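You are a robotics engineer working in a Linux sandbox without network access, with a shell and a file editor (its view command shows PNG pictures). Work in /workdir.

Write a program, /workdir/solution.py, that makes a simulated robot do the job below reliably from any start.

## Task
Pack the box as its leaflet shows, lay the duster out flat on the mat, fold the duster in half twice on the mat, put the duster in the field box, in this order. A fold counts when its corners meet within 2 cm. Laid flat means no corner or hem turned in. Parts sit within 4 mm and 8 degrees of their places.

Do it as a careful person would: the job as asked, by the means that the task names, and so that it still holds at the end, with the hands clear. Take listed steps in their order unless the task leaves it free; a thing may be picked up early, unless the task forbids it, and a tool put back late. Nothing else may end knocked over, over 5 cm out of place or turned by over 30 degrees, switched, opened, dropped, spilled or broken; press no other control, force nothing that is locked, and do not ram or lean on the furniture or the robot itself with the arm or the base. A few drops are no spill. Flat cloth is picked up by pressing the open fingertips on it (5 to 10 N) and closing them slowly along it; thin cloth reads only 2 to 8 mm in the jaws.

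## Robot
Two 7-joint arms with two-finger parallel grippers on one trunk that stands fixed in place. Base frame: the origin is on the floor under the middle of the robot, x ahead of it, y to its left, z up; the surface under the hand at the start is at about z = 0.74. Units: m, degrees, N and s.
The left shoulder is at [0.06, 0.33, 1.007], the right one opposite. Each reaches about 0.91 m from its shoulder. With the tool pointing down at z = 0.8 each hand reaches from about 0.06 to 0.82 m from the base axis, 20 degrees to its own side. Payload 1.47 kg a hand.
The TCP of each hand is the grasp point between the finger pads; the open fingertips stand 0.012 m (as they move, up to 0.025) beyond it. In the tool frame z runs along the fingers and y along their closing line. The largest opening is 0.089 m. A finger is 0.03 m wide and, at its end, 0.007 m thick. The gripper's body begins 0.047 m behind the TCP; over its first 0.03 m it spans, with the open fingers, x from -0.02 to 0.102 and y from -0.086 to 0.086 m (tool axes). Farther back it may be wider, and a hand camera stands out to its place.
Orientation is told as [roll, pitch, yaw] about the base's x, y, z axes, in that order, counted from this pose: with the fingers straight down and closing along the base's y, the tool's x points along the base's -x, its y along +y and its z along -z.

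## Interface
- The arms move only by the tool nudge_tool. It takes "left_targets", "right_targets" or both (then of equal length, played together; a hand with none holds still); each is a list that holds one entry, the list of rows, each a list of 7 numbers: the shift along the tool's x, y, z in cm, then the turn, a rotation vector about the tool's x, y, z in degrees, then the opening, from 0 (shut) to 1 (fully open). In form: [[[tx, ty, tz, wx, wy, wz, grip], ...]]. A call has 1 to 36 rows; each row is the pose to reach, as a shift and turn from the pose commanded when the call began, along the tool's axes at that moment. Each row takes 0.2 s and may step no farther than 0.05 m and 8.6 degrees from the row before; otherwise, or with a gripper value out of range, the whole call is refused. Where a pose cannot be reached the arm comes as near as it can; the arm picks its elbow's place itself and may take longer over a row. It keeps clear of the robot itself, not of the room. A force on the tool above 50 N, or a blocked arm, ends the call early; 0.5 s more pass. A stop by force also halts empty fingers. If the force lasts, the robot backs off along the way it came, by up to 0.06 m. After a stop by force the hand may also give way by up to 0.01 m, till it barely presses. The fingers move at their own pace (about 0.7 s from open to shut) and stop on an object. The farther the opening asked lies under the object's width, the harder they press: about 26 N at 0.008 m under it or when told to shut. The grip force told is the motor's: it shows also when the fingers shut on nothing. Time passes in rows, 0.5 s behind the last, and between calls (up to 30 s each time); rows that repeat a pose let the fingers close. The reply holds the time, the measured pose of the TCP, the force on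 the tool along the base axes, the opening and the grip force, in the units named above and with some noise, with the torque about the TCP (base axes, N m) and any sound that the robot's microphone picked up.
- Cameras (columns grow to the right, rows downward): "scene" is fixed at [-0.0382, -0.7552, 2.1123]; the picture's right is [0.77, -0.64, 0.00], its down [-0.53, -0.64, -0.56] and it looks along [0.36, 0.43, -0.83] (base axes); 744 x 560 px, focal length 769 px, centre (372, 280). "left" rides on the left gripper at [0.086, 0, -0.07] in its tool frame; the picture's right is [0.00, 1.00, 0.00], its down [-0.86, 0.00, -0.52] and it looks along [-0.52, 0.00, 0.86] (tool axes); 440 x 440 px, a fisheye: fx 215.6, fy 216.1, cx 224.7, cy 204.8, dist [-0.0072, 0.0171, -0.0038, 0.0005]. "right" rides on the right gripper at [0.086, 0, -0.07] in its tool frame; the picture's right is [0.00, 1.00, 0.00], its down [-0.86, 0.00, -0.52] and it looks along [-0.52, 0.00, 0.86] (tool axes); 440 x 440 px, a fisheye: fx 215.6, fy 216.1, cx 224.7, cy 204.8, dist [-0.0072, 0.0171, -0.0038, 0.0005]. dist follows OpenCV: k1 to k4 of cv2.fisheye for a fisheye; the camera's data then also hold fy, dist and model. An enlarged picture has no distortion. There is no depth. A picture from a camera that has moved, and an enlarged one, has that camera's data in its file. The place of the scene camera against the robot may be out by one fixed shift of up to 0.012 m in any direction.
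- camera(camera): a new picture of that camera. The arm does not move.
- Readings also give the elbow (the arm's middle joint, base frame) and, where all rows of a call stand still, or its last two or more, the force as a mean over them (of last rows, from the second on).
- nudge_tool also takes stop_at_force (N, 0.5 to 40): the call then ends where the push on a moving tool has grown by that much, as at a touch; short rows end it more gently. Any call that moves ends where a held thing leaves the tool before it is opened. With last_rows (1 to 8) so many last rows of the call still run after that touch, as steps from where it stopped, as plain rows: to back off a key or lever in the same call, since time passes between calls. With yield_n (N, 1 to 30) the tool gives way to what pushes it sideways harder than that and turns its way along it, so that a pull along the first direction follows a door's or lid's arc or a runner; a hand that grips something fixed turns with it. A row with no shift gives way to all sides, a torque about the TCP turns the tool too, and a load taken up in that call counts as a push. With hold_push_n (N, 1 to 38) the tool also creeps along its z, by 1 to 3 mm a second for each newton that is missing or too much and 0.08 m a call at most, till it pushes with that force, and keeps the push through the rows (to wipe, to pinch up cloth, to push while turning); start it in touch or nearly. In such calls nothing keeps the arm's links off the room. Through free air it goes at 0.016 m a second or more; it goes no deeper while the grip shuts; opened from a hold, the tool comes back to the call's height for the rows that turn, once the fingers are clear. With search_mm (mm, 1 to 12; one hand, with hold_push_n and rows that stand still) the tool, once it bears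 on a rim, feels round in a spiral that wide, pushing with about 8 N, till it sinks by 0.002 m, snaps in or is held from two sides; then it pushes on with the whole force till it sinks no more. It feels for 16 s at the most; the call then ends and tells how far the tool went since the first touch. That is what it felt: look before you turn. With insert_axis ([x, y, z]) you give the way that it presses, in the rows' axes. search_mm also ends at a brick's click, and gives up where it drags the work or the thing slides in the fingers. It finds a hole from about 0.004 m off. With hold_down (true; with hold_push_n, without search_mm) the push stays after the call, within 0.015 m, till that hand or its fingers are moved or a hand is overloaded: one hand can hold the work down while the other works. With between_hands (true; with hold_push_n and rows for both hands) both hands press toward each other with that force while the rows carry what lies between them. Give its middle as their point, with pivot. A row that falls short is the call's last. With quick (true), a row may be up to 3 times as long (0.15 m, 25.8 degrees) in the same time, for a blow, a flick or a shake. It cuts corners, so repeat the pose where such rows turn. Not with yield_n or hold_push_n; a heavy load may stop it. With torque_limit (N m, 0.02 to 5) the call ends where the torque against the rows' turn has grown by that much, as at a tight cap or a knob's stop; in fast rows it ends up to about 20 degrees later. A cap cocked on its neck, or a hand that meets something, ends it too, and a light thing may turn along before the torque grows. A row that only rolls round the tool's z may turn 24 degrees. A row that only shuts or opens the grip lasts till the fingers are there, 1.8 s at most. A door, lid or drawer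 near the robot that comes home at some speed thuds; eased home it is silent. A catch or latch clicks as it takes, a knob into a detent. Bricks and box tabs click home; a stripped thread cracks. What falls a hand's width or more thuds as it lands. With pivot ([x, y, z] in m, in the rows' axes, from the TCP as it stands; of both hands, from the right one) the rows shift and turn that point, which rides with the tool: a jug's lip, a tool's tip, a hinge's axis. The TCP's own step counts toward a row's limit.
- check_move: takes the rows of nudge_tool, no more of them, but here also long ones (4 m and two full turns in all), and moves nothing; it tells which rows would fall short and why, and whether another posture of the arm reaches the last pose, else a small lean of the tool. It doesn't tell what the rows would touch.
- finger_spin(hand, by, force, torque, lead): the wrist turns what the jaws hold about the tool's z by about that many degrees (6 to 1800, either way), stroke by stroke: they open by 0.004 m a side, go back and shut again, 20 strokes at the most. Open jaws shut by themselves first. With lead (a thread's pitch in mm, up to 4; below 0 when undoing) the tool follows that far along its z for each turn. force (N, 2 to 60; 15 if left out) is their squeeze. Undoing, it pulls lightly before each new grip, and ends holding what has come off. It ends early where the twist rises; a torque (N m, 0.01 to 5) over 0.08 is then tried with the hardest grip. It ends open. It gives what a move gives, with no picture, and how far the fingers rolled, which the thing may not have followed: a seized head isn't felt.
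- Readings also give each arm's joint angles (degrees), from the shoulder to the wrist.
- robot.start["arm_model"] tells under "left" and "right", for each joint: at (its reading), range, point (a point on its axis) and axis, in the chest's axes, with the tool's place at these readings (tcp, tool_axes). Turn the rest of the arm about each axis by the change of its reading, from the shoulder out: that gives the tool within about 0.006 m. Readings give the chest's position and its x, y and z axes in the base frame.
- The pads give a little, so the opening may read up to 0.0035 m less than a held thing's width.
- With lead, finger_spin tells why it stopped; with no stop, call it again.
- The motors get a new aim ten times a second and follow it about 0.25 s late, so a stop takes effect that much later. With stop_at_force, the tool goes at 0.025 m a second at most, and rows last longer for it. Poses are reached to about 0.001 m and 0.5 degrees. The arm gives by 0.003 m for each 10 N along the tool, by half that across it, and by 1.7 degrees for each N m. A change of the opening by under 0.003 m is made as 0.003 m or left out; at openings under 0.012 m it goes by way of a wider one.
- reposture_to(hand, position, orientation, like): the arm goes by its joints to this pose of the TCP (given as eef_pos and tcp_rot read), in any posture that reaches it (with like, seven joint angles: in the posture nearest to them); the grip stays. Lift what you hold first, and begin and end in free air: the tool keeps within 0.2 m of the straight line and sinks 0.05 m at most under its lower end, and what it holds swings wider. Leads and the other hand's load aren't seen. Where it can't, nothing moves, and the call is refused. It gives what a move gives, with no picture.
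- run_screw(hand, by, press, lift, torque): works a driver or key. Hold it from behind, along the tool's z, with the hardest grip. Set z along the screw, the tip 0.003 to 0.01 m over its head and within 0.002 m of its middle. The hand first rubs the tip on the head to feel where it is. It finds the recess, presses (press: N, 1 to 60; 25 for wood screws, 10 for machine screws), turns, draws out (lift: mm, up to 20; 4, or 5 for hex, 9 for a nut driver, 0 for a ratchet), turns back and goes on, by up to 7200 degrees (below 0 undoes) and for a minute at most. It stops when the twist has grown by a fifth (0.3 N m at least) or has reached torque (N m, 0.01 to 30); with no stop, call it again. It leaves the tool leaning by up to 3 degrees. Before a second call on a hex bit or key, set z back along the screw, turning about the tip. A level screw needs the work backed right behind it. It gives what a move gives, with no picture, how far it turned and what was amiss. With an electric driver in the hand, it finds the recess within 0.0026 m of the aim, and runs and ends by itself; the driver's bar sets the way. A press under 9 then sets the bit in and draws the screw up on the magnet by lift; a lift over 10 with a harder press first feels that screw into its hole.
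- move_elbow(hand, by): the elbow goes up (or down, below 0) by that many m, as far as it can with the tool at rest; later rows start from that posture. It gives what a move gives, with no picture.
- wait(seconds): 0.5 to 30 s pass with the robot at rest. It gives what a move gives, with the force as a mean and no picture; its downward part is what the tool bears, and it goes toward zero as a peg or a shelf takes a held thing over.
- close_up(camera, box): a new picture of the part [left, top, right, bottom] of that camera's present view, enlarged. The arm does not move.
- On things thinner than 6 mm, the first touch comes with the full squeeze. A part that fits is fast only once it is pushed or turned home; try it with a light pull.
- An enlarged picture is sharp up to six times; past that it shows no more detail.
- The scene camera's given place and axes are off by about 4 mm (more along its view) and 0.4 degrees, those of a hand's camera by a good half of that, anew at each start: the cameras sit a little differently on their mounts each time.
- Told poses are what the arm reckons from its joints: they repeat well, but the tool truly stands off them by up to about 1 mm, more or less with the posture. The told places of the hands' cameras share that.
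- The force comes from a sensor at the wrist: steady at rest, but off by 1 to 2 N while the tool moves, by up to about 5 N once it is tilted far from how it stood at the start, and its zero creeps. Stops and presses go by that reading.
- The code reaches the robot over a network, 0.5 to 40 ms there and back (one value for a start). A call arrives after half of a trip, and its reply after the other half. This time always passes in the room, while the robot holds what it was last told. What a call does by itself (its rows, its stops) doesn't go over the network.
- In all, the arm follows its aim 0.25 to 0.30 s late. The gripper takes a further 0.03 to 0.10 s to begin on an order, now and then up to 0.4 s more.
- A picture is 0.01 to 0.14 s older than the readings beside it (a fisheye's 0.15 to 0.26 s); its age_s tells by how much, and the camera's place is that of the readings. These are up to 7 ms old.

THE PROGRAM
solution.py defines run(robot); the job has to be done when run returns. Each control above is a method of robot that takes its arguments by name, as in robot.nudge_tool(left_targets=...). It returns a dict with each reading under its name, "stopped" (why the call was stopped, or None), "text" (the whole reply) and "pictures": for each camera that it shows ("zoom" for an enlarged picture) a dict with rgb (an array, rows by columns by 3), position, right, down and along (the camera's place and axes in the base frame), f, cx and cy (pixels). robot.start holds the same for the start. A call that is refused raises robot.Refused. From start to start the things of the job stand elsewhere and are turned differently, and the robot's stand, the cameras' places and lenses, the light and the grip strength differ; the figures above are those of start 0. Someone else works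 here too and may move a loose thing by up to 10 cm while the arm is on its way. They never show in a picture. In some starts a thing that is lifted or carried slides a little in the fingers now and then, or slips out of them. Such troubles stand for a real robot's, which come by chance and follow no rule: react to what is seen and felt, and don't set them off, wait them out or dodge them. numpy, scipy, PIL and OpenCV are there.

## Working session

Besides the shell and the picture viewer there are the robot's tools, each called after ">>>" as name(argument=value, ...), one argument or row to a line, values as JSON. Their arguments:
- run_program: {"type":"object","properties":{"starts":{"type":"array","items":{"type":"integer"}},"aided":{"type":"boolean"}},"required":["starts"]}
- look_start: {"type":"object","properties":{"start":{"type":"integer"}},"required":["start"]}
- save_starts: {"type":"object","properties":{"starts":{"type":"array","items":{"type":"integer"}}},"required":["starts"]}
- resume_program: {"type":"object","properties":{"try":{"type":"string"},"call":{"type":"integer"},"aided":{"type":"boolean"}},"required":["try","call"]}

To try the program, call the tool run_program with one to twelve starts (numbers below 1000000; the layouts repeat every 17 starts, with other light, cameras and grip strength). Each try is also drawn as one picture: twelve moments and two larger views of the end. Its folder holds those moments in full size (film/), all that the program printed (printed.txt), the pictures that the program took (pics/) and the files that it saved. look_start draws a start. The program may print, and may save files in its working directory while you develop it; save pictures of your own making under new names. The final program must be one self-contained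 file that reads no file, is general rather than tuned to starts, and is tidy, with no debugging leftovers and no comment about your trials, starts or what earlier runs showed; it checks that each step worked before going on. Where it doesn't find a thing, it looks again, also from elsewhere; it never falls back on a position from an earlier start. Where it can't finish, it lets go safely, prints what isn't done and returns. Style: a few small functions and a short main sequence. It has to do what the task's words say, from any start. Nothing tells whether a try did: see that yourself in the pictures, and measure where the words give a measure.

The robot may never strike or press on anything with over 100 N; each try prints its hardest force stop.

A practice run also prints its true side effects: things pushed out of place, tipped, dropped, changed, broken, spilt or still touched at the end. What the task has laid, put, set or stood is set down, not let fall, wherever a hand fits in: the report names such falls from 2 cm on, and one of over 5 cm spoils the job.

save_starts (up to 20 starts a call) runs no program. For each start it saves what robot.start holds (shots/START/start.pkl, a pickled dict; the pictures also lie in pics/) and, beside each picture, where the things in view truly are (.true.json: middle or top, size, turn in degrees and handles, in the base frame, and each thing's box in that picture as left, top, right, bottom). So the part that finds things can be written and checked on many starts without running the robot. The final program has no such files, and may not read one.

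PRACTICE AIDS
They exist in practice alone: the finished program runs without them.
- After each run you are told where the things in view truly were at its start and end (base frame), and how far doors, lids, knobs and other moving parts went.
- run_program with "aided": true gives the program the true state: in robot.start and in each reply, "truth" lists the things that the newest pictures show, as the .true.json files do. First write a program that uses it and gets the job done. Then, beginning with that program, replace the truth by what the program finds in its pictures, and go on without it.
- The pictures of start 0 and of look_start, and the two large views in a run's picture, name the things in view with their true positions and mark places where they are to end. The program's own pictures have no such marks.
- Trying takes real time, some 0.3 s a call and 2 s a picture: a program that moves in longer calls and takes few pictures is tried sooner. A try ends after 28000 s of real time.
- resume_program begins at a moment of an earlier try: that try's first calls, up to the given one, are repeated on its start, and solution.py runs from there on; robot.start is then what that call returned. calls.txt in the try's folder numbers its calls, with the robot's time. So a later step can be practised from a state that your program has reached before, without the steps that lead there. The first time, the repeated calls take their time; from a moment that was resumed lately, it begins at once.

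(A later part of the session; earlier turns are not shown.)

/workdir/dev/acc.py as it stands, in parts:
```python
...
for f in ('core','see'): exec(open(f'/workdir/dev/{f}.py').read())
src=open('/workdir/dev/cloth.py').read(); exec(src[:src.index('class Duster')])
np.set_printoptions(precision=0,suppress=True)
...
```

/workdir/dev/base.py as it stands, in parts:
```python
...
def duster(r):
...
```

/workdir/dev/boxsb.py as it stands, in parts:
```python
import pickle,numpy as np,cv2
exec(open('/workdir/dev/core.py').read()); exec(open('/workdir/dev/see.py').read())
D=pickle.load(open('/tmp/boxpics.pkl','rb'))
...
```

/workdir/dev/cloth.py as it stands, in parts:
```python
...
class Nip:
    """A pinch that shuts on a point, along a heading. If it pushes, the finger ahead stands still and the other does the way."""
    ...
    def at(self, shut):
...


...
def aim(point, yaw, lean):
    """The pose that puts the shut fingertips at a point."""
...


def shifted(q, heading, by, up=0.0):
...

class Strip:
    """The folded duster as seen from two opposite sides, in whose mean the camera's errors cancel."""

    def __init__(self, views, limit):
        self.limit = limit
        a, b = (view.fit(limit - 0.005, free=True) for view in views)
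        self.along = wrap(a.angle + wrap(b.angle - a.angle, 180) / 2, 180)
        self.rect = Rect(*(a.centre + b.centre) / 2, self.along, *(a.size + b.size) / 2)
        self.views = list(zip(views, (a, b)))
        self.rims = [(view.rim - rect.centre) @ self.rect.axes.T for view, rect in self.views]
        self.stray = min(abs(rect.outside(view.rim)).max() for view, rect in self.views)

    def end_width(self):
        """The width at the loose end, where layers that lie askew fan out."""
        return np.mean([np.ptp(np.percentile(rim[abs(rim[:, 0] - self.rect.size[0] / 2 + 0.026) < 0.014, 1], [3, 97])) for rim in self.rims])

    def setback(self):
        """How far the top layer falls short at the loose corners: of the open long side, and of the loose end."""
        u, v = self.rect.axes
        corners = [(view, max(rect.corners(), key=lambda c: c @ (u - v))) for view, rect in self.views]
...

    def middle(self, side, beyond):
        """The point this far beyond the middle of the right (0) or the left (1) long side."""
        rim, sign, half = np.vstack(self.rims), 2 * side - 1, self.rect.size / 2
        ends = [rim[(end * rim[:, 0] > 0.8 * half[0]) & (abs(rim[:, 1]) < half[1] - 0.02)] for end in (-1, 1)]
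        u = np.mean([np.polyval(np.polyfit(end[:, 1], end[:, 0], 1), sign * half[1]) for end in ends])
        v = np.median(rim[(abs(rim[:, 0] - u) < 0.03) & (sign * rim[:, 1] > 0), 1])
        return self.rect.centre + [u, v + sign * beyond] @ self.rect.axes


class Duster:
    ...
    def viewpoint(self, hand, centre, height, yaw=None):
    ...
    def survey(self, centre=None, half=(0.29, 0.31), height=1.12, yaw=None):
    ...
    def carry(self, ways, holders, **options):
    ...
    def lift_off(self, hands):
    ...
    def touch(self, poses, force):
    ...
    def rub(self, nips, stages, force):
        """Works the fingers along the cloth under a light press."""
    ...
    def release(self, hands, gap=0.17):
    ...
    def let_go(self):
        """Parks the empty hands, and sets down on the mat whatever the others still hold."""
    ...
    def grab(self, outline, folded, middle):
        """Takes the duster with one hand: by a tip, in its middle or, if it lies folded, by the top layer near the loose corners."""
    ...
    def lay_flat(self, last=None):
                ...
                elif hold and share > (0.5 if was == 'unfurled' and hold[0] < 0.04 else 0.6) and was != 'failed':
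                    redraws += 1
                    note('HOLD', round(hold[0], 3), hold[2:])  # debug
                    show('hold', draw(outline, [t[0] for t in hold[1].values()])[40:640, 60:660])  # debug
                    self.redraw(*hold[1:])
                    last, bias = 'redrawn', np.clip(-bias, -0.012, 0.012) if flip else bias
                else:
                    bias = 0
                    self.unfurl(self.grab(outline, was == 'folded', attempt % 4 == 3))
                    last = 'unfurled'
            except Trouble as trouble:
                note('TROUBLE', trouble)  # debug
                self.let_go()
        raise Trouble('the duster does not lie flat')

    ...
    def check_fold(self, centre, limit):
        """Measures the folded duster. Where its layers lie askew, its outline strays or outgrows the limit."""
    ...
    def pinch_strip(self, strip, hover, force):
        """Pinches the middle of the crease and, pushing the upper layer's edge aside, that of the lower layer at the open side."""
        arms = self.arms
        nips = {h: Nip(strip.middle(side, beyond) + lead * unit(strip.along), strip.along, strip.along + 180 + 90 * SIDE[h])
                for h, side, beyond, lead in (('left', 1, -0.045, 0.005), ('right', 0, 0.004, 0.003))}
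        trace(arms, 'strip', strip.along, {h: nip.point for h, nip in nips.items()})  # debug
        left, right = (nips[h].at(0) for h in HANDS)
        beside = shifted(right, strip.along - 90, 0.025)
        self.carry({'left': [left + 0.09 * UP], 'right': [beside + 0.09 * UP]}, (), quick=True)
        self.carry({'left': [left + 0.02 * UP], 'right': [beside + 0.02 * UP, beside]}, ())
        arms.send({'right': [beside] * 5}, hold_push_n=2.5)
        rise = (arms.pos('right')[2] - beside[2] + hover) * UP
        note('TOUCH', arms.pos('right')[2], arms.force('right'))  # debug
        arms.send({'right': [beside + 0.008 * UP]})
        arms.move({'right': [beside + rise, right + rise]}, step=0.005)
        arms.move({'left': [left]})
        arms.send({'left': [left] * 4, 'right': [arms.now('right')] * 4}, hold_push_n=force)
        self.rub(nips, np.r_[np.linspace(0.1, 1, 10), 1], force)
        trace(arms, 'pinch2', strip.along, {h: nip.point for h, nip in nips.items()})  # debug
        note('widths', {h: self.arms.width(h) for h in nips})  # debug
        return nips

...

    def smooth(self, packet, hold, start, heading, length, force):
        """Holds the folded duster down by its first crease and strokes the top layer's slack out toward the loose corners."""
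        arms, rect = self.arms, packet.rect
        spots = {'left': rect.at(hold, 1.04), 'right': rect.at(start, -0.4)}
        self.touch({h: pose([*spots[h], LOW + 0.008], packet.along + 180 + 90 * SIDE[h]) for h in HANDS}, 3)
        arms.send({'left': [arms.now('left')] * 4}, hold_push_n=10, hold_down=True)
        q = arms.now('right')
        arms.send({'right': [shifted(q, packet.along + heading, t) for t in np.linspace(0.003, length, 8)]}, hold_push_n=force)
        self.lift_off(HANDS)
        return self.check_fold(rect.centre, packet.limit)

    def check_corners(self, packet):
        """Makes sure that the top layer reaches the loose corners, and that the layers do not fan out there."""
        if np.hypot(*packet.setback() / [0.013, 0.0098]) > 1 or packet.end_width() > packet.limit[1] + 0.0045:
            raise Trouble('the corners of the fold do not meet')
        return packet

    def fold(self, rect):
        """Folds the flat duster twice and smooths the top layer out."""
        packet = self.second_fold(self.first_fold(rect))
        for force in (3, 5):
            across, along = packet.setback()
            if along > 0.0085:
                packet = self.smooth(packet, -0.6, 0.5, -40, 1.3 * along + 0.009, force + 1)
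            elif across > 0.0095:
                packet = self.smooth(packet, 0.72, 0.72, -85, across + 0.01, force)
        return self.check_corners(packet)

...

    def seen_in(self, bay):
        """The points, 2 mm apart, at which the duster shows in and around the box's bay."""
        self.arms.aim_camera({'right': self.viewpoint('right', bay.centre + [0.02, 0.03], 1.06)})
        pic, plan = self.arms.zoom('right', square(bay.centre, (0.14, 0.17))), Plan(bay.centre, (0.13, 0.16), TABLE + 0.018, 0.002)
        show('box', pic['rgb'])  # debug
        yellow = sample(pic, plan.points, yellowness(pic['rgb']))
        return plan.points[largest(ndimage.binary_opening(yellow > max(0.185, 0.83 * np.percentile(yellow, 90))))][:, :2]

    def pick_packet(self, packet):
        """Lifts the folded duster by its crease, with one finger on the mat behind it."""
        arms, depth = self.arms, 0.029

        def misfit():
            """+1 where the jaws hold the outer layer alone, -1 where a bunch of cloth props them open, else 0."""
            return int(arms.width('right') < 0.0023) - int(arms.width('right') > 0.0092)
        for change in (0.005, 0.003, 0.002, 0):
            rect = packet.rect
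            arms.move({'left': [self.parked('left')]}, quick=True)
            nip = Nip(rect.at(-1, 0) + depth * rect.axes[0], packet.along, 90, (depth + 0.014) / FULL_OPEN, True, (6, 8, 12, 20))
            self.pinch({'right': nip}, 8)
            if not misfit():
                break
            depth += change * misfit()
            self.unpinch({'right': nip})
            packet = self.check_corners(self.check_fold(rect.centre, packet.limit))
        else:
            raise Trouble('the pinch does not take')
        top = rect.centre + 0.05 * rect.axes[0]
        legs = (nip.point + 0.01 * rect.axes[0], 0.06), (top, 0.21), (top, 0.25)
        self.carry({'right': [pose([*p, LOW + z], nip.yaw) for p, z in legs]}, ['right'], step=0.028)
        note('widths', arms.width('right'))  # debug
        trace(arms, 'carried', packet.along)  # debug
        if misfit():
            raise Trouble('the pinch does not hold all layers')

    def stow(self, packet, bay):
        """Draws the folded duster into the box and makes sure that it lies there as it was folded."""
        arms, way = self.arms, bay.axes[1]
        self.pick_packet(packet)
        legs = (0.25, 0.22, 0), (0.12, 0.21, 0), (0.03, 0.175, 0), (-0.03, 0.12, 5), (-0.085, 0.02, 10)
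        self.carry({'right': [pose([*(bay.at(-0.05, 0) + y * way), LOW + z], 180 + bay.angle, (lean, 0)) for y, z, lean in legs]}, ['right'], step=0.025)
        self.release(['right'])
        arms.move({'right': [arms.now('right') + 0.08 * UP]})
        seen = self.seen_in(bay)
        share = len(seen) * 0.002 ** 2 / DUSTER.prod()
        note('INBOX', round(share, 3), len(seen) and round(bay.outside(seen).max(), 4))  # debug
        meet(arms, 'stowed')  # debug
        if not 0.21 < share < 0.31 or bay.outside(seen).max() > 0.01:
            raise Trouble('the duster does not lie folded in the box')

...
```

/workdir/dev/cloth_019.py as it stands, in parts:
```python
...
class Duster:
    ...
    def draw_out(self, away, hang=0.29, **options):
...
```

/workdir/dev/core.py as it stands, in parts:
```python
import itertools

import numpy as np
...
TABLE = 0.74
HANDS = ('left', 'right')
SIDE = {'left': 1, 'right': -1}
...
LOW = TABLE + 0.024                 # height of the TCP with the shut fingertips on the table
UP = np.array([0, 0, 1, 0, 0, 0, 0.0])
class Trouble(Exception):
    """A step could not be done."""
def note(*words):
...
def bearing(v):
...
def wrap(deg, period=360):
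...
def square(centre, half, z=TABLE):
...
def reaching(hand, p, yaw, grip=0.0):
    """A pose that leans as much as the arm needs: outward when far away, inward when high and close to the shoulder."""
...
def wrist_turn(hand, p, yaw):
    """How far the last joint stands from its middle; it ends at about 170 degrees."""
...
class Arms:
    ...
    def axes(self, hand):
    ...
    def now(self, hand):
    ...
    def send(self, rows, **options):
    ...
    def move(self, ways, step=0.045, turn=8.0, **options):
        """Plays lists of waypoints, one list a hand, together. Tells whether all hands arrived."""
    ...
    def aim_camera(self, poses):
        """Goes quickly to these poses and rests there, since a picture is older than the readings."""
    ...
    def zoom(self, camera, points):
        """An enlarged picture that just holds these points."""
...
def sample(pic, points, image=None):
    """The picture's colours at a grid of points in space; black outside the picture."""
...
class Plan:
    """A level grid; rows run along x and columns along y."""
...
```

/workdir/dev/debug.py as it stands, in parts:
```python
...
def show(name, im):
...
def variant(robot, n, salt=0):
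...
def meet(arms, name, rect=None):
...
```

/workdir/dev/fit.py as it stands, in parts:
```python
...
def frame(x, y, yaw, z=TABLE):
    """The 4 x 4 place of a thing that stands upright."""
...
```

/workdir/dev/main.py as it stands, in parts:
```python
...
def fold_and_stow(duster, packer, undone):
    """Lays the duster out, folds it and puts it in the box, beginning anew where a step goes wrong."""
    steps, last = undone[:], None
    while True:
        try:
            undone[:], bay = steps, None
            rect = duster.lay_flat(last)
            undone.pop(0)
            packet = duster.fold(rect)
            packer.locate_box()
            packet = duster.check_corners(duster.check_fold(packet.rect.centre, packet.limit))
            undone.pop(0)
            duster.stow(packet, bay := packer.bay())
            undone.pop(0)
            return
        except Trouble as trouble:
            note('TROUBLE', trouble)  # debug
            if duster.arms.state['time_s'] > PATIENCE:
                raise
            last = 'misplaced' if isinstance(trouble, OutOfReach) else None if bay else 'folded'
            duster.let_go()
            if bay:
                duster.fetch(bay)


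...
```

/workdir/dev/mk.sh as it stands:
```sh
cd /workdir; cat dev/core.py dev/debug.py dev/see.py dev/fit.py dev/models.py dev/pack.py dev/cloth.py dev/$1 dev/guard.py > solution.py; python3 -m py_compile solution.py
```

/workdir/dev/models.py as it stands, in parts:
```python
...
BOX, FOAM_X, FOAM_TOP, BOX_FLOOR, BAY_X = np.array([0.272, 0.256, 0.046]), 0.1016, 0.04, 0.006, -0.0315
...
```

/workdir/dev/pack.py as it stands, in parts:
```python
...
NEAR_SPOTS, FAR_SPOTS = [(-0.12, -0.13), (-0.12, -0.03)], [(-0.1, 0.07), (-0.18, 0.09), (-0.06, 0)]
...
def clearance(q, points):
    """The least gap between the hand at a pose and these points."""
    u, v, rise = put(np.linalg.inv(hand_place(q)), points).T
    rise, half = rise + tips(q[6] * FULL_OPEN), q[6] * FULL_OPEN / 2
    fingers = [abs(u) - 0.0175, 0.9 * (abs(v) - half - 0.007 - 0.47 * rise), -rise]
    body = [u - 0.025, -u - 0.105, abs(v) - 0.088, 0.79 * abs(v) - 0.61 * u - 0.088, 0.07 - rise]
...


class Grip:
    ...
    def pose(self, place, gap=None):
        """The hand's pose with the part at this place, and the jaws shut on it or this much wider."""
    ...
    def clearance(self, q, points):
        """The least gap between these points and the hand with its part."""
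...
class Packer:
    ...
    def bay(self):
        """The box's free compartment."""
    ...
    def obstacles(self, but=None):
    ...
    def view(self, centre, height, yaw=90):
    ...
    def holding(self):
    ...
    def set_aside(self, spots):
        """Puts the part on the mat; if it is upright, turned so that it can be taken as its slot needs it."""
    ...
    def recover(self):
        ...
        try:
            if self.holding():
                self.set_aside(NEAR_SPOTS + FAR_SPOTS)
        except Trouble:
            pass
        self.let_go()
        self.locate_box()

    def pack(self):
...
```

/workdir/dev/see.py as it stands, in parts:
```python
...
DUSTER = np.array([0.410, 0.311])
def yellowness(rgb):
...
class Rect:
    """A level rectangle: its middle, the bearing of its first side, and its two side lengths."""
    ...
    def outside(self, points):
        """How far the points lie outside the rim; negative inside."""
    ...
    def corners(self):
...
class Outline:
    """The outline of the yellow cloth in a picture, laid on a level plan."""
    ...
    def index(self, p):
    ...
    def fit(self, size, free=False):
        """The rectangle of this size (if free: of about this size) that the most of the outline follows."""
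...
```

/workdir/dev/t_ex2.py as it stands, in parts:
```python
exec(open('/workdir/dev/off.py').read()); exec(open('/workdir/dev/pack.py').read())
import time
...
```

```bash
cd /workdir; cp dev/cloth.py dev/cloth_094.py; cp dev/pack.py dev/pack_094.py; cp dev/main.py dev/main_094.py
python3 - <<'E'
import re
def sub(path, old, new):
    s=open(path).read(); assert s.count(old)==1,(path,old[:60],s.count(old)); open(path,'w').write(s.replace(old,new))
def between(path, a, b, new):
    s=open(path).read(); i=s.index(a); j=s.index(b,i) if b else len(s); open(path,'w').write(s[:i]+new+s[j:])
P='dev/pack.py'; C='dev/cloth.py'; M='dev/main.py'
sub(P,"0.9 * (abs(v) - half - 0.007 - 0.47 * rise), -rise]","0.9 * (abs(v) - half - 0.007 - 0.47 * rise), abs(v) - 0.088, -rise]")
between(C,'class Strip:','    def end_width','''class Strip:
    """The folded duster, as the mean of its outlines in one or two views; its loose end lies about `toward` this bearing."""

    def __init__(self, views, limit, toward=0):
        fits = [view.fit(limit - 0.005, free=True) for view in views]
        self.limit, self.views = limit, list(zip(views, fits))
        self.along = toward + wrap(fits[0].angle + wrap(fits[-1].angle - fits[0].angle, 180) / 2 - toward, 180)
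        self.rect = Rect(*np.mean([rect.centre for rect in fits], 0), self.along, *np.mean([rect.size for rect in fits], 0))
        self.rims = [(view.rim - rect.centre) @ self.rect.axes.T for view, rect in self.views]
        self.stray = min(abs(rect.outside(view.rim)).max() for view, rect in self.views)

''')
sub(C,'''    def middle(self, side, beyond):''','''    def stroke(self, allowed):
        """The level way by which a finger has to draw the top layer out; None if its setback is no more than allowed."""
        setback = self.setback()
        across, along = np.minimum(setback + 0.0095 * (setback > allowed), 0.035)
        return [along, -across] @ self.rect.axes if (setback > allowed).any() else None

    def middle(self, side, beyond):''')
between(C,'    def smooth(','    def check_corners','''    def draw_out(self, way, force):
        """Strokes along a level way with the right hand's fingers pressed down."""
        q = self.arms.now('right')
        self.arms.send({'right': [shifted(q, bearing(way), t) for t in np.linspace(0.003, np.hypot(*way), 8)]}, hold_push_n=force)

    def smooth(self, packet, way, force):
        """Holds the folded duster down by its first crease and strokes the top layer's slack out toward the loose corners."""
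        arms, rect = self.arms, packet.rect
        spots = {'left': rect.at(0.72, 1.04), 'right': rect.at(0.72, -0.4) - (way @ rect.axes[0]) * rect.axes[0]}
        self.touch({h: pose([*spots[h], LOW + 0.008], packet.along + 180 + 90 * SIDE[h]) for h in HANDS}, 3)
        arms.send({'left': [arms.now('left')] * 4}, hold_push_n=10, hold_down=True)
        self.draw_out(way, force)
        self.lift_off(HANDS)
        return self.check_fold(rect.centre, packet.limit)

''')
between(C,'        for force in (3, 5):\n            across','        return self.check_corners(packet)','''        for force in (3, 5):
            if (way := packet.stroke([0.0095, 0.0085])) is not None:
                note('SMOOTH', way * 1000)  # debug
                packet = self.smooth(packet, way, force)
''')
between(C,'    def seen_in(','    def pick_packet','''    def seen_in(self, bay):
        """The duster's outline in and around the box's bay."""
        self.arms.aim_camera({'right': self.viewpoint('right', bay.centre + [0.02, 0.03], 1.06)})
        pic, plan = self.arms.zoom('right', square(bay.centre, (0.14, 0.17))), Plan(bay.centre, (0.13, 0.16), TABLE + 0.018)
        show('box', pic['rgb'])  # debug
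        yellow = sample(pic, plan.points, yellowness(pic['rgb']))
        return Outline(pic, plan, yellow > max(0.185, 0.83 * np.percentile(yellow, 90)))

''')
between(C,'    def stow(',None,'''    def check_stowed(self, bay, limit):
        """Measures the duster in the box, and makes sure that it lies wholly inside and folded."""
        outline = self.seen_in(bay)
        note('INBOX', round(outline.area / DUSTER.prod(), 3), round(bay.outside(outline.rim).max(), 4))  # debug
        meet(self.arms, 'stowed')  # debug
        if not 0.21 < outline.area / DUSTER.prod() < 0.31 or bay.outside(outline.rim).max() > 0.01:
            raise Trouble('the duster does not lie folded in the box')
        packet = Strip([outline], limit, bay.angle + 90)
        note('INBOX setback', packet.setback() * 1000, 'spare', (limit - packet.rect.size).round(4) * 1000, 'stray', round(packet.stray * 1000))  # debug
        return packet

    def stow(self, packet, bay):
        """Draws the folded duster into the box."""
        arms, way = self.arms, bay.axes[1]
        self.pick_packet(packet)
        legs = (0.25, 0.22, 0), (0.12, 0.21, 0), (0.03, 0.175, 0), (-0.03, 0.12, 5), (-0.085, 0.02, 10)
        self.carry({'right': [pose([*(bay.at(-0.05, 0) + y * way), LOW + z], 180 + bay.angle, (lean, 0)) for y, z, lean in legs]}, ['right'], step=0.025)
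        self.release(['right'])
        arms.move({'right': [arms.now('right') + 0.08 * UP]})
        return self.check_stowed(bay, packet.limit)

    def settle(self, packet, bay):
        """Strokes the top layer out in the box, leaning away from the parts. Tells whether the corners then meet."""
        arms, allowed = self.arms, [0.008, 0.011]
        for force in (3, 4, 5):
            if (way := packet.stroke(allowed)) is not None:
                note('SETTLE', way * 1000)  # debug
                q = aim(np.r_[bay.at(0.45, 0.55) - way, TABLE + BOX_FLOOR + 0.012], bay.angle + 45, 12 * bay.axes[0])
                self.carry({'right': [q + 0.18 * UP, q + 0.02 * UP, q]}, ())
                arms.send({'right': [q] * 4}, hold_push_n=3)
                self.draw_out(way, force)
                arms.move({'right': [arms.now('right') + 0.16 * UP]})
                packet = self.check_stowed(bay, packet.limit)
        return packet.stroke(allowed) is None and (packet.rect.size < packet.limit - 0.003).all()

    def fetch(self, bay):
        """Takes the duster back to the mat if it lies in the box."""
        with contextlib.suppress(Trouble):
            outline = self.seen_in(bay)
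            seen = outline.plan.points[outline.mask][:, :2]
            seen = seen[(bay.outside(seen) < -0.035) & (seen[:, 0] < bay.centre[0] + 0.012)]
            if len(seen) > 800:
                arms, nip = self.arms, Nip(seen[np.argmin(np.linalg.norm(seen - seen.mean(0), axis=1))], bay.angle, 90)
                self.carry({'right': [nip.at(0) + 0.2 * UP, nip.at(0) + 0.06 * UP]}, ())
                arms.move({'right': [nip.at(0)]}, stop_at_force=3)
                arms.send({'right': [arms.now('right')] * 4}, hold_push_n=8)
                self.rub({'right': nip}, np.r_[np.linspace(0.1, 1, 10), 1], 8)
                self.carry({'right': [pose([*nip.point, 1], nip.yaw), reaching('right', [0.38, bay.centre[1] + 0.15, 1.2], nip.yaw)]}, ['right'], step=0.03)
        self.let_go()
''')
sub(C,"self.grab(outline, was == 'folded', attempt % 4 == 3)","self.grab(outline, was in ('folded', 'misplaced'), attempt % 4 == 3)")
sub(C,"('left', 1, -0.045, 0.005)","('left', 1, -0.045, 0.0062)")
sub('dev/core.py','import itertools\n','import contextlib\nimport itertools\n')
sub(P,'''        try:
            if self.holding():
                self.set_aside(NEAR_SPOTS + FAR_SPOTS)
        except Trouble:
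            pass
''','''        if self.holding():
            with contextlib.suppress(Trouble):
                self.set_aside(NEAR_SPOTS + FAR_SPOTS)
''')
E
cat dev/fake.py | head -70; cat dev/main_t.py; grep -h "^SETBACK" runs/094*/log.txt | cut -c1-80
```

```text
"""Kinematic stand-in: catches syntax/logic errors and step limits before a slow run."""
import sys, pickle, json, os, numpy as np
from scipy.spatial.transform import Rotation as Rot
R0=np.diag([-1.,1,-1])
class Refused(Exception): pass
class Fake:
    Refused=Refused
    def __init__(s, n=15):
        s.start=pickle.load(open(f'/workdir/shots/{n}/start.pkl','rb'))
        s.start['truth']=json.load(open(f'/workdir/shots/{n}/pics/000_scene.true.json'))['things']
        s.st=dict(s.start); s.t=0; s.calls=0
    def nudge_tool(s, left_targets=None, right_targets=None, **kw):
        st=dict(s.st); k=3 if kw.get('quick') else 1; n=0
        assert not (left_targets and right_targets) or len(left_targets[0])==len(right_targets[0])
        for h,t in (('left',left_targets),('right',right_targets)):
            if t is None: continue
            rows=np.array(t[0]); assert 1<=len(rows)<=36, len(rows); n=len(rows)
            p0=np.array(st[h+'_eef_pos']); A=Rot.from_euler('xyz',st[h+'_tcp_rot'],degrees=True).as_matrix()@R0
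            pp,RR=p0,A; q=list(st[h+'_joint angles']); sg=1 if h=='left' else -1
            sh=np.array([0.06,0.33*sg,1.007])
            for r in rows:
                p=p0+A@r[:3]/100; R=A@Rot.from_rotvec(r[3:6],degrees=True).as_matrix()
                rv=Rot.from_matrix(RR.T@R).as_rotvec(degrees=True)
                assert np.linalg.norm(p-pp)<=0.05*k and np.linalg.norm(rv)<=8.6*k, (np.linalg.norm(p-pp),rv)
                az=lambda p: np.degrees(np.arctan2(p[1]-sh[1],p[0]-sh[0]))
                q[6]+=sg*(-rv[2]-(az(p)-az(pp)))
                z=R[:,2]; w=p-0.247*z-sh; span=np.hypot(w@z,np.linalg.norm(w-(w@z)*z)-0.076)
                if span>0.642: print('REACH',h,p.round(3),round(span,3))
                if abs(q[6])>176: print('Q7',h,p.round(3),round(q[6]))
                assert 0<=r[6]<=1
                pp,RR=p,R
            st[h+'_eef_pos']=pp.round(4).tolist(); st[h+'_tcp_rot']=Rot.from_matrix(RR@R0).as_euler('xyz',degrees=True).round(1).tolist()
            st[h+'_gripper_width']=max(0.003,rows[-1,6]*0.0887); st[h+'_joint angles']=q
        s.t+=0.2*n+0.5; st['time_s']=round(s.t,1); s.st=st; s.calls+=1
        return st
    def render(s, cam, **kw):
        sys.path.insert(0,'/workdir/dev')
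        st=dict(s.st); A=Rot.from_euler('xyz',st[cam+'_tcp_rot'],degrees=True).as_matrix()@R0 if cam!='scene' else None
        pic=dict(position=np.array([0.47,0.05,1.5]),right=np.array([0,-1.,0]),down=np.array([-1.,0,0]),along=np.array([0,0,-1.]),f=500,cx=220,cy=220)
        import cv2
        im=np.full((440,440,3),100,np.uint8); cv2.fillPoly(im,[np.array([[90,120],[350,120],[350,320],[90,320]])],(160,130,40)); pic['rgb']=im
        return {'truth':[dict(name='duster',own_corners=[[.67,-.01,.74],[.67,-.01,.74],[.27,-.01,.74],[.27,-.01,.74]],lies_open=1,top_z=.75)],'pictures':{cam:pic,'zoom':pic},'text':'','stopped':None}
    def camera(s,camera): return s.render(camera)
    def close_up(s,camera,box): return s.render(camera)
    def wait(s,seconds): return s.st
    def move_elbow(s,hand,by): return s.st
if __name__=='__main__':
    os.makedirs('/workdir/tmp/fake',exist_ok=True); os.chdir('/workdir/tmp/fake')
    g={}; exec(compile(open('/workdir/solution.py').read(),'solution.py','exec'),g)
    f=Fake(int(sys.argv[1]) if len(sys.argv)>1 else 15); g['run'](f); print('sim',f.t,'calls',f.calls)


CAP = 330; LAX = 0; VARIANT = [1]
def run(robot):
    arms = Arms(robot)
    arms.state['text']=''
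    d = Duster(arms, [0.482, 0.024])
    Duster.check_fold = lambda self, c, s: (lambda st: (setattr(st, 'rect', Rect(*c, 12, *s)), setattr(st, 'along', 12), setattr(st, 'limit', s), setattr(st, 'middle', lambda side, beyond: st.rect.centre + (2*side-1)*(0.078+beyond)*unit(102)), st)[-1])(self.measure(c, s))
    o = d.survey(); r = o.fit(DUSTER); print(o.bias(r), [h[0] for h in d.holds(o, True)], o.seam(r.corners()[0], r.corners()[2]))
    p = d.second_fold(d.first_fold(Rect(0.5,0.03,90,0.41,0.311)))
    p = d.smooth(p, -0.6, 0.5, -40, 0.02, 4); p = d.smooth(p, 0.72, 0.72, -85, 0.02, 3); print(p.setback(), p.end_width())
    try: d.check_corners(p)
    except Trouble as t: print(t)
    print(d.grab(o, True, False)); d.let_go()
    bay = Rect(0.3435, 0.024 - 0.445, 0, 0.195, 0.242)
    try: d.stow(p, bay)
    except Trouble as t: print(t)
    d.let_go()
    d.seen_in = lambda bay: bay.centre + np.random.randn(900, 2) * 0.02
    d.fetch(bay)
    arms.grip['right']=0; d.let_go()
    try: d.unfurl('left')
    except Trouble as t: print(t)
    Outline.tips = lambda self, **k: [(np.array([0.55, 0.1]), 180, 90), (np.array([0.55, -0.05]), 180, 90)]
    print(d.third_corner())
    Duster.trail = lambda self, h: 0.5
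    Duster.third_corner = lambda self: (np.array([0.6, -0.1]), 135, 270)
    print('UNFURL'); d.unfurl('left')
    d.let_go(); d.iron(o, Rect(0.47, 0.03, 0, 0.45, 0.32)); d.iron(o, Rect(0.47, 0.03, 0, 0.42, 0.29)); print('ironed')
SETBACK [0. 0.] spare [5.6 3.5] end 4.4
SETBACK [0.008 0.   ] spare [6.6 3.7] end 6.5
SETBACK [0.011 0.   ] spare [6.6 3.7] end 6.5
SETBACK [0.004 0.   ] spare [2.9 2.4] end 3.5
SETBACK [0.021 0.   ] spare [5.5 3.3] end 6.1
SETBACK [0. 0.] spare [5.2 3.3] end 6.1
SETBACK [0. 0.] spare [5.3 3.4] end 6.0
SETBACK [0. 0.] spare [7.8 2.3] end 4.8
SETBACK [0.    0.006] spare [2.8 4.2] end 9.7
SETBACK [0.    0.006] spare [3.  4.2] end 9.5
SETBACK [0. 0.] spare [9.2 3. ] end 6.9
SETBACK [0.022 0.004] spare [ 5.3 -0.6] end 16.1
SETBACK [0.004 0.   ] spare [7.1 3.2] end 4.6
SETBACK [0. 0.] spare [8.6 3.3] end 4.9
SETBACK [0.    0.006] spare [6.  5.1] end 5.2
SETBACK [0.    0.006] spare [6.1 5. ] end 5.0
SETBACK [0.    0.007] spare [7.6 4.9] end 5.4
SETBACK [0. 0.] spare [6.  1.4] end 6.9
SETBACK [0. 0.] spare [4.5 2.8] end 8.3
SETBACK [0. 0.] spare [4.7 2.8] end 8.5
SETBACK [0. 0.] spare [5.8 1.9] end 7.9
SETBACK [0.    0.011] spare [ 0.4 -4.5] end 23.4
SETBACK [0. 0.] spare [4.9 3.6] end 5.5
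SETBACK [0.    0.017] spare [4.3 2.4] end 12.9
```

```bash
cd /workdir; python3 - <<'E'
def sub(path, old, new):
    s=open(path).read(); assert s.count(old)==1,(path,old[:60],s.count(old)); open(path,'w').write(s.replace(old,new))
M='dev/main.py'
sub(M,'''            duster.stow(packet, bay := packer.bay())
            undone.pop(0)
            return
''','''            bay = packer.bay()
            if not duster.settle(duster.stow(packet, bay), bay):
                if duster.arms.state['time_s'] < PATIENCE / 2:
                    raise Trouble('the corners have drifted apart in the box')
                print('Not quite done: the duster lies folded in the box, but its corners may have drifted apart there.')
            undone.pop(0)
            return
''')
T='dev/main_t.py'
sub(T,"p = d.smooth(p, -0.6, 0.5, -40, 0.02, 4); p = d.smooth(p, 0.72, 0.72, -85, 0.02, 3);","p = d.smooth(p, np.array([0.03, 0.003]), 4); p = d.smooth(p, np.array([0.003, -0.02]), 3); print(p.stroke([0.01, 0.01]), p.stroke([-1, 0.01]));")
sub(T,"    d.seen_in = lambda bay: bay.centre + np.random.randn(900, 2) * 0.02\n","""    o.plan = Plan(bay.centre, (0.33, 0.36)); d.seen_in = lambda bay: o
    Duster.check_stowed = lambda self, bay, limit: Strip([o], np.array([0.415, 0.316]), 90)
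    Strip.setback = lambda self: np.array([0.013, 0.018]); print('settle', d.settle(d.check_stowed(bay, 0), bay), arms.now('right'))
""")
sub(T,"    d.fetch(bay)\n","    d.fetch(bay); print('fetched')\n")
E
cat > dev/lax.py <<'E'


PATIENCE = 480
def _lax(name, hard):
    old = getattr(Duster, name)
    def new(self, *a):
        try:
            return old(self, *a)
        except Trouble as t:
            if hard(self, *a): raise
            note('LAXED', t)
            return a[0] if name == 'check_corners' else _STRIP[0]
    setattr(Duster, name, new)
_STRIP = [None]
_measure = Duster.measure
def _m(self, *a):
    _STRIP[0] = _measure(self, *a); return _STRIP[0]
Duster.measure = _m
_lax('check_corners', lambda *a: False)
_lax('check_fold', lambda self, c, limit: _STRIP[0].stray > 0.02 or (abs(_STRIP[0].rect.size - limit + 0.008) > (0.014 if limit[0] < 0.3 else 0.011)).any())
_settle = Duster.settle
def _s(self, packet, bay):
    ok = _settle(self, packet, bay); note('SETTLED', ok)
    if self.arms.state['time_s'] < 490 and variant(self.arms.robot, 2):
        self.fetch(bay); note('FETCHED'); self.survey(); meet(self.arms, 'fetched')
    return True
Duster.settle = _s
E
sh dev/mk.sh main_t.py && python3 dev/fake.py 2>&1 | cut -c1-150 | tail -30; tail -5 tmp/fake/log.txt | cut -c1-200
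cat > /tmp/cl.py <<'E'
for f in 'core see fit models pack cloth'.split(): exec(open(f'/workdir/dev/{f}.py').read())
P=Packer(None,np.array([0.482,0.024])); P.box=frame(0.375,-0.4204,0); P.packed=5; bay=P.bay(); T=P.obstacles()
for way in ([0,0],[0.025,0],[0,0.03]):
    q=aim(np.r_[bay.at(0.45,0.55)-way,TABLE+BOX_FLOOR+0.008],45,12*bay.axes[0])
    print(q.round(3),[round(clearance(q+z*UP,T),4) for z in (0,0.02,0.05,0.08,0.12,0.18)],round(wrist_turn('right',q,q[3])))
E
python3 /tmp/cl.py
```

```text
-3.1509602346768695e-06 [np.float64(0.022627645611619535), np.float64(0.022691890298794357)] 0.0
None [ 0.002 -0.009]
[0. 0.] 0.3940005377929683
the corners of the fold do not meet
right
the duster is not in sight
settle False [ 0.382 -0.354  0.942 44.967 11.999  0.059  0.   ]
fetched
the place is out of reach
(array([0.55, 0.1 ]), 180, 270)
UNFURL
ironed
sim 323.4000000000002 calls 176
ELBOW right [0.0411, -0.2028, 1.2761] 316.8
  [2s sim 317.9] 3 rows l [0.55, 0.344, 1.02] [0.0, 0.0, 180.0] F [0.0, 0.0, 0.0] w 0.0887 e [0.09, 0.31, 1.3] q7 -2 | r [0.359, -0.016, 0.767] [0.0, 0.0, 135.0] F [0.0, 0.0, 0.0] w 0.003 e [0.04, -0.
  [2s sim 319.2] 4 rows l [0.55, 0.344, 1.02] [0.0, 0.0, 180.0] F [0.0, 0.0, 0.0] w 0.0887 e [0.09, 0.31, 1.3] q7 -2 | r [0.359, -0.016, 0.767] [0.0, 0.0, 135.0] F [0.0, 0.0, 0.0] w 0.003 e [0.04, -0.
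  [2s sim 322.5] 14 rows l [0.55, 0.344, 1.02] [0.0, 0.0, 180.0] F [0.0, 0.0, 0.0] w 0.0887 e [0.09, 0.31, 1.3] q7 -2 | r [0.2812, -0.0938, 0.754] [0.0, 0.0, 135.0] F [0.0, 0.0, 0.0] w 0.0887 e [0.04,
  [2s sim 323.4] 2 rows l [0.55, 0.344, 1.02] [0.0, 0.0, 180.0] F [0.0, 0.0, 0.0] w 0.0887 e [0.09, 0.31, 1.3] q7 -2 | r [0.2812, -0.0938, 0.844] [0.0, 0.0, 135.0] F [0.0, 0.0, 0.0] w 0.0887 e [0.04, 
[ 0.382 -0.354  0.777 45.    12.     0.     0.   ] [np.float64(0.0185), np.float64(0.0188), np.float64(0.0332), np.float64(0.0408), np.float64(0.0428), np.float64(0.0927)] 131
[ 0.357 -0.354  0.777 45.    12.     0.     0.   ] [np.float64(0.0177), np.float64(0.0269), np.float64(0.0348), np.float64(0.0508), np.float64(0.0597), np.float64(0.0979)] 130
[ 0.382 -0.384  0.777 45.    12.     0.     0.   ] [np.float64(0.0167), np.float64(0.0233), np.float64(0.0261), np.float64(0.0387), np.float64(0.0417), np.float64(0.0927)] 126
```

```bash
cd /workdir; cat dev/main.py dev/lax.py > dev/main_dev.py && sh dev/mk.sh main_dev.py
```

```text
(no output)
```

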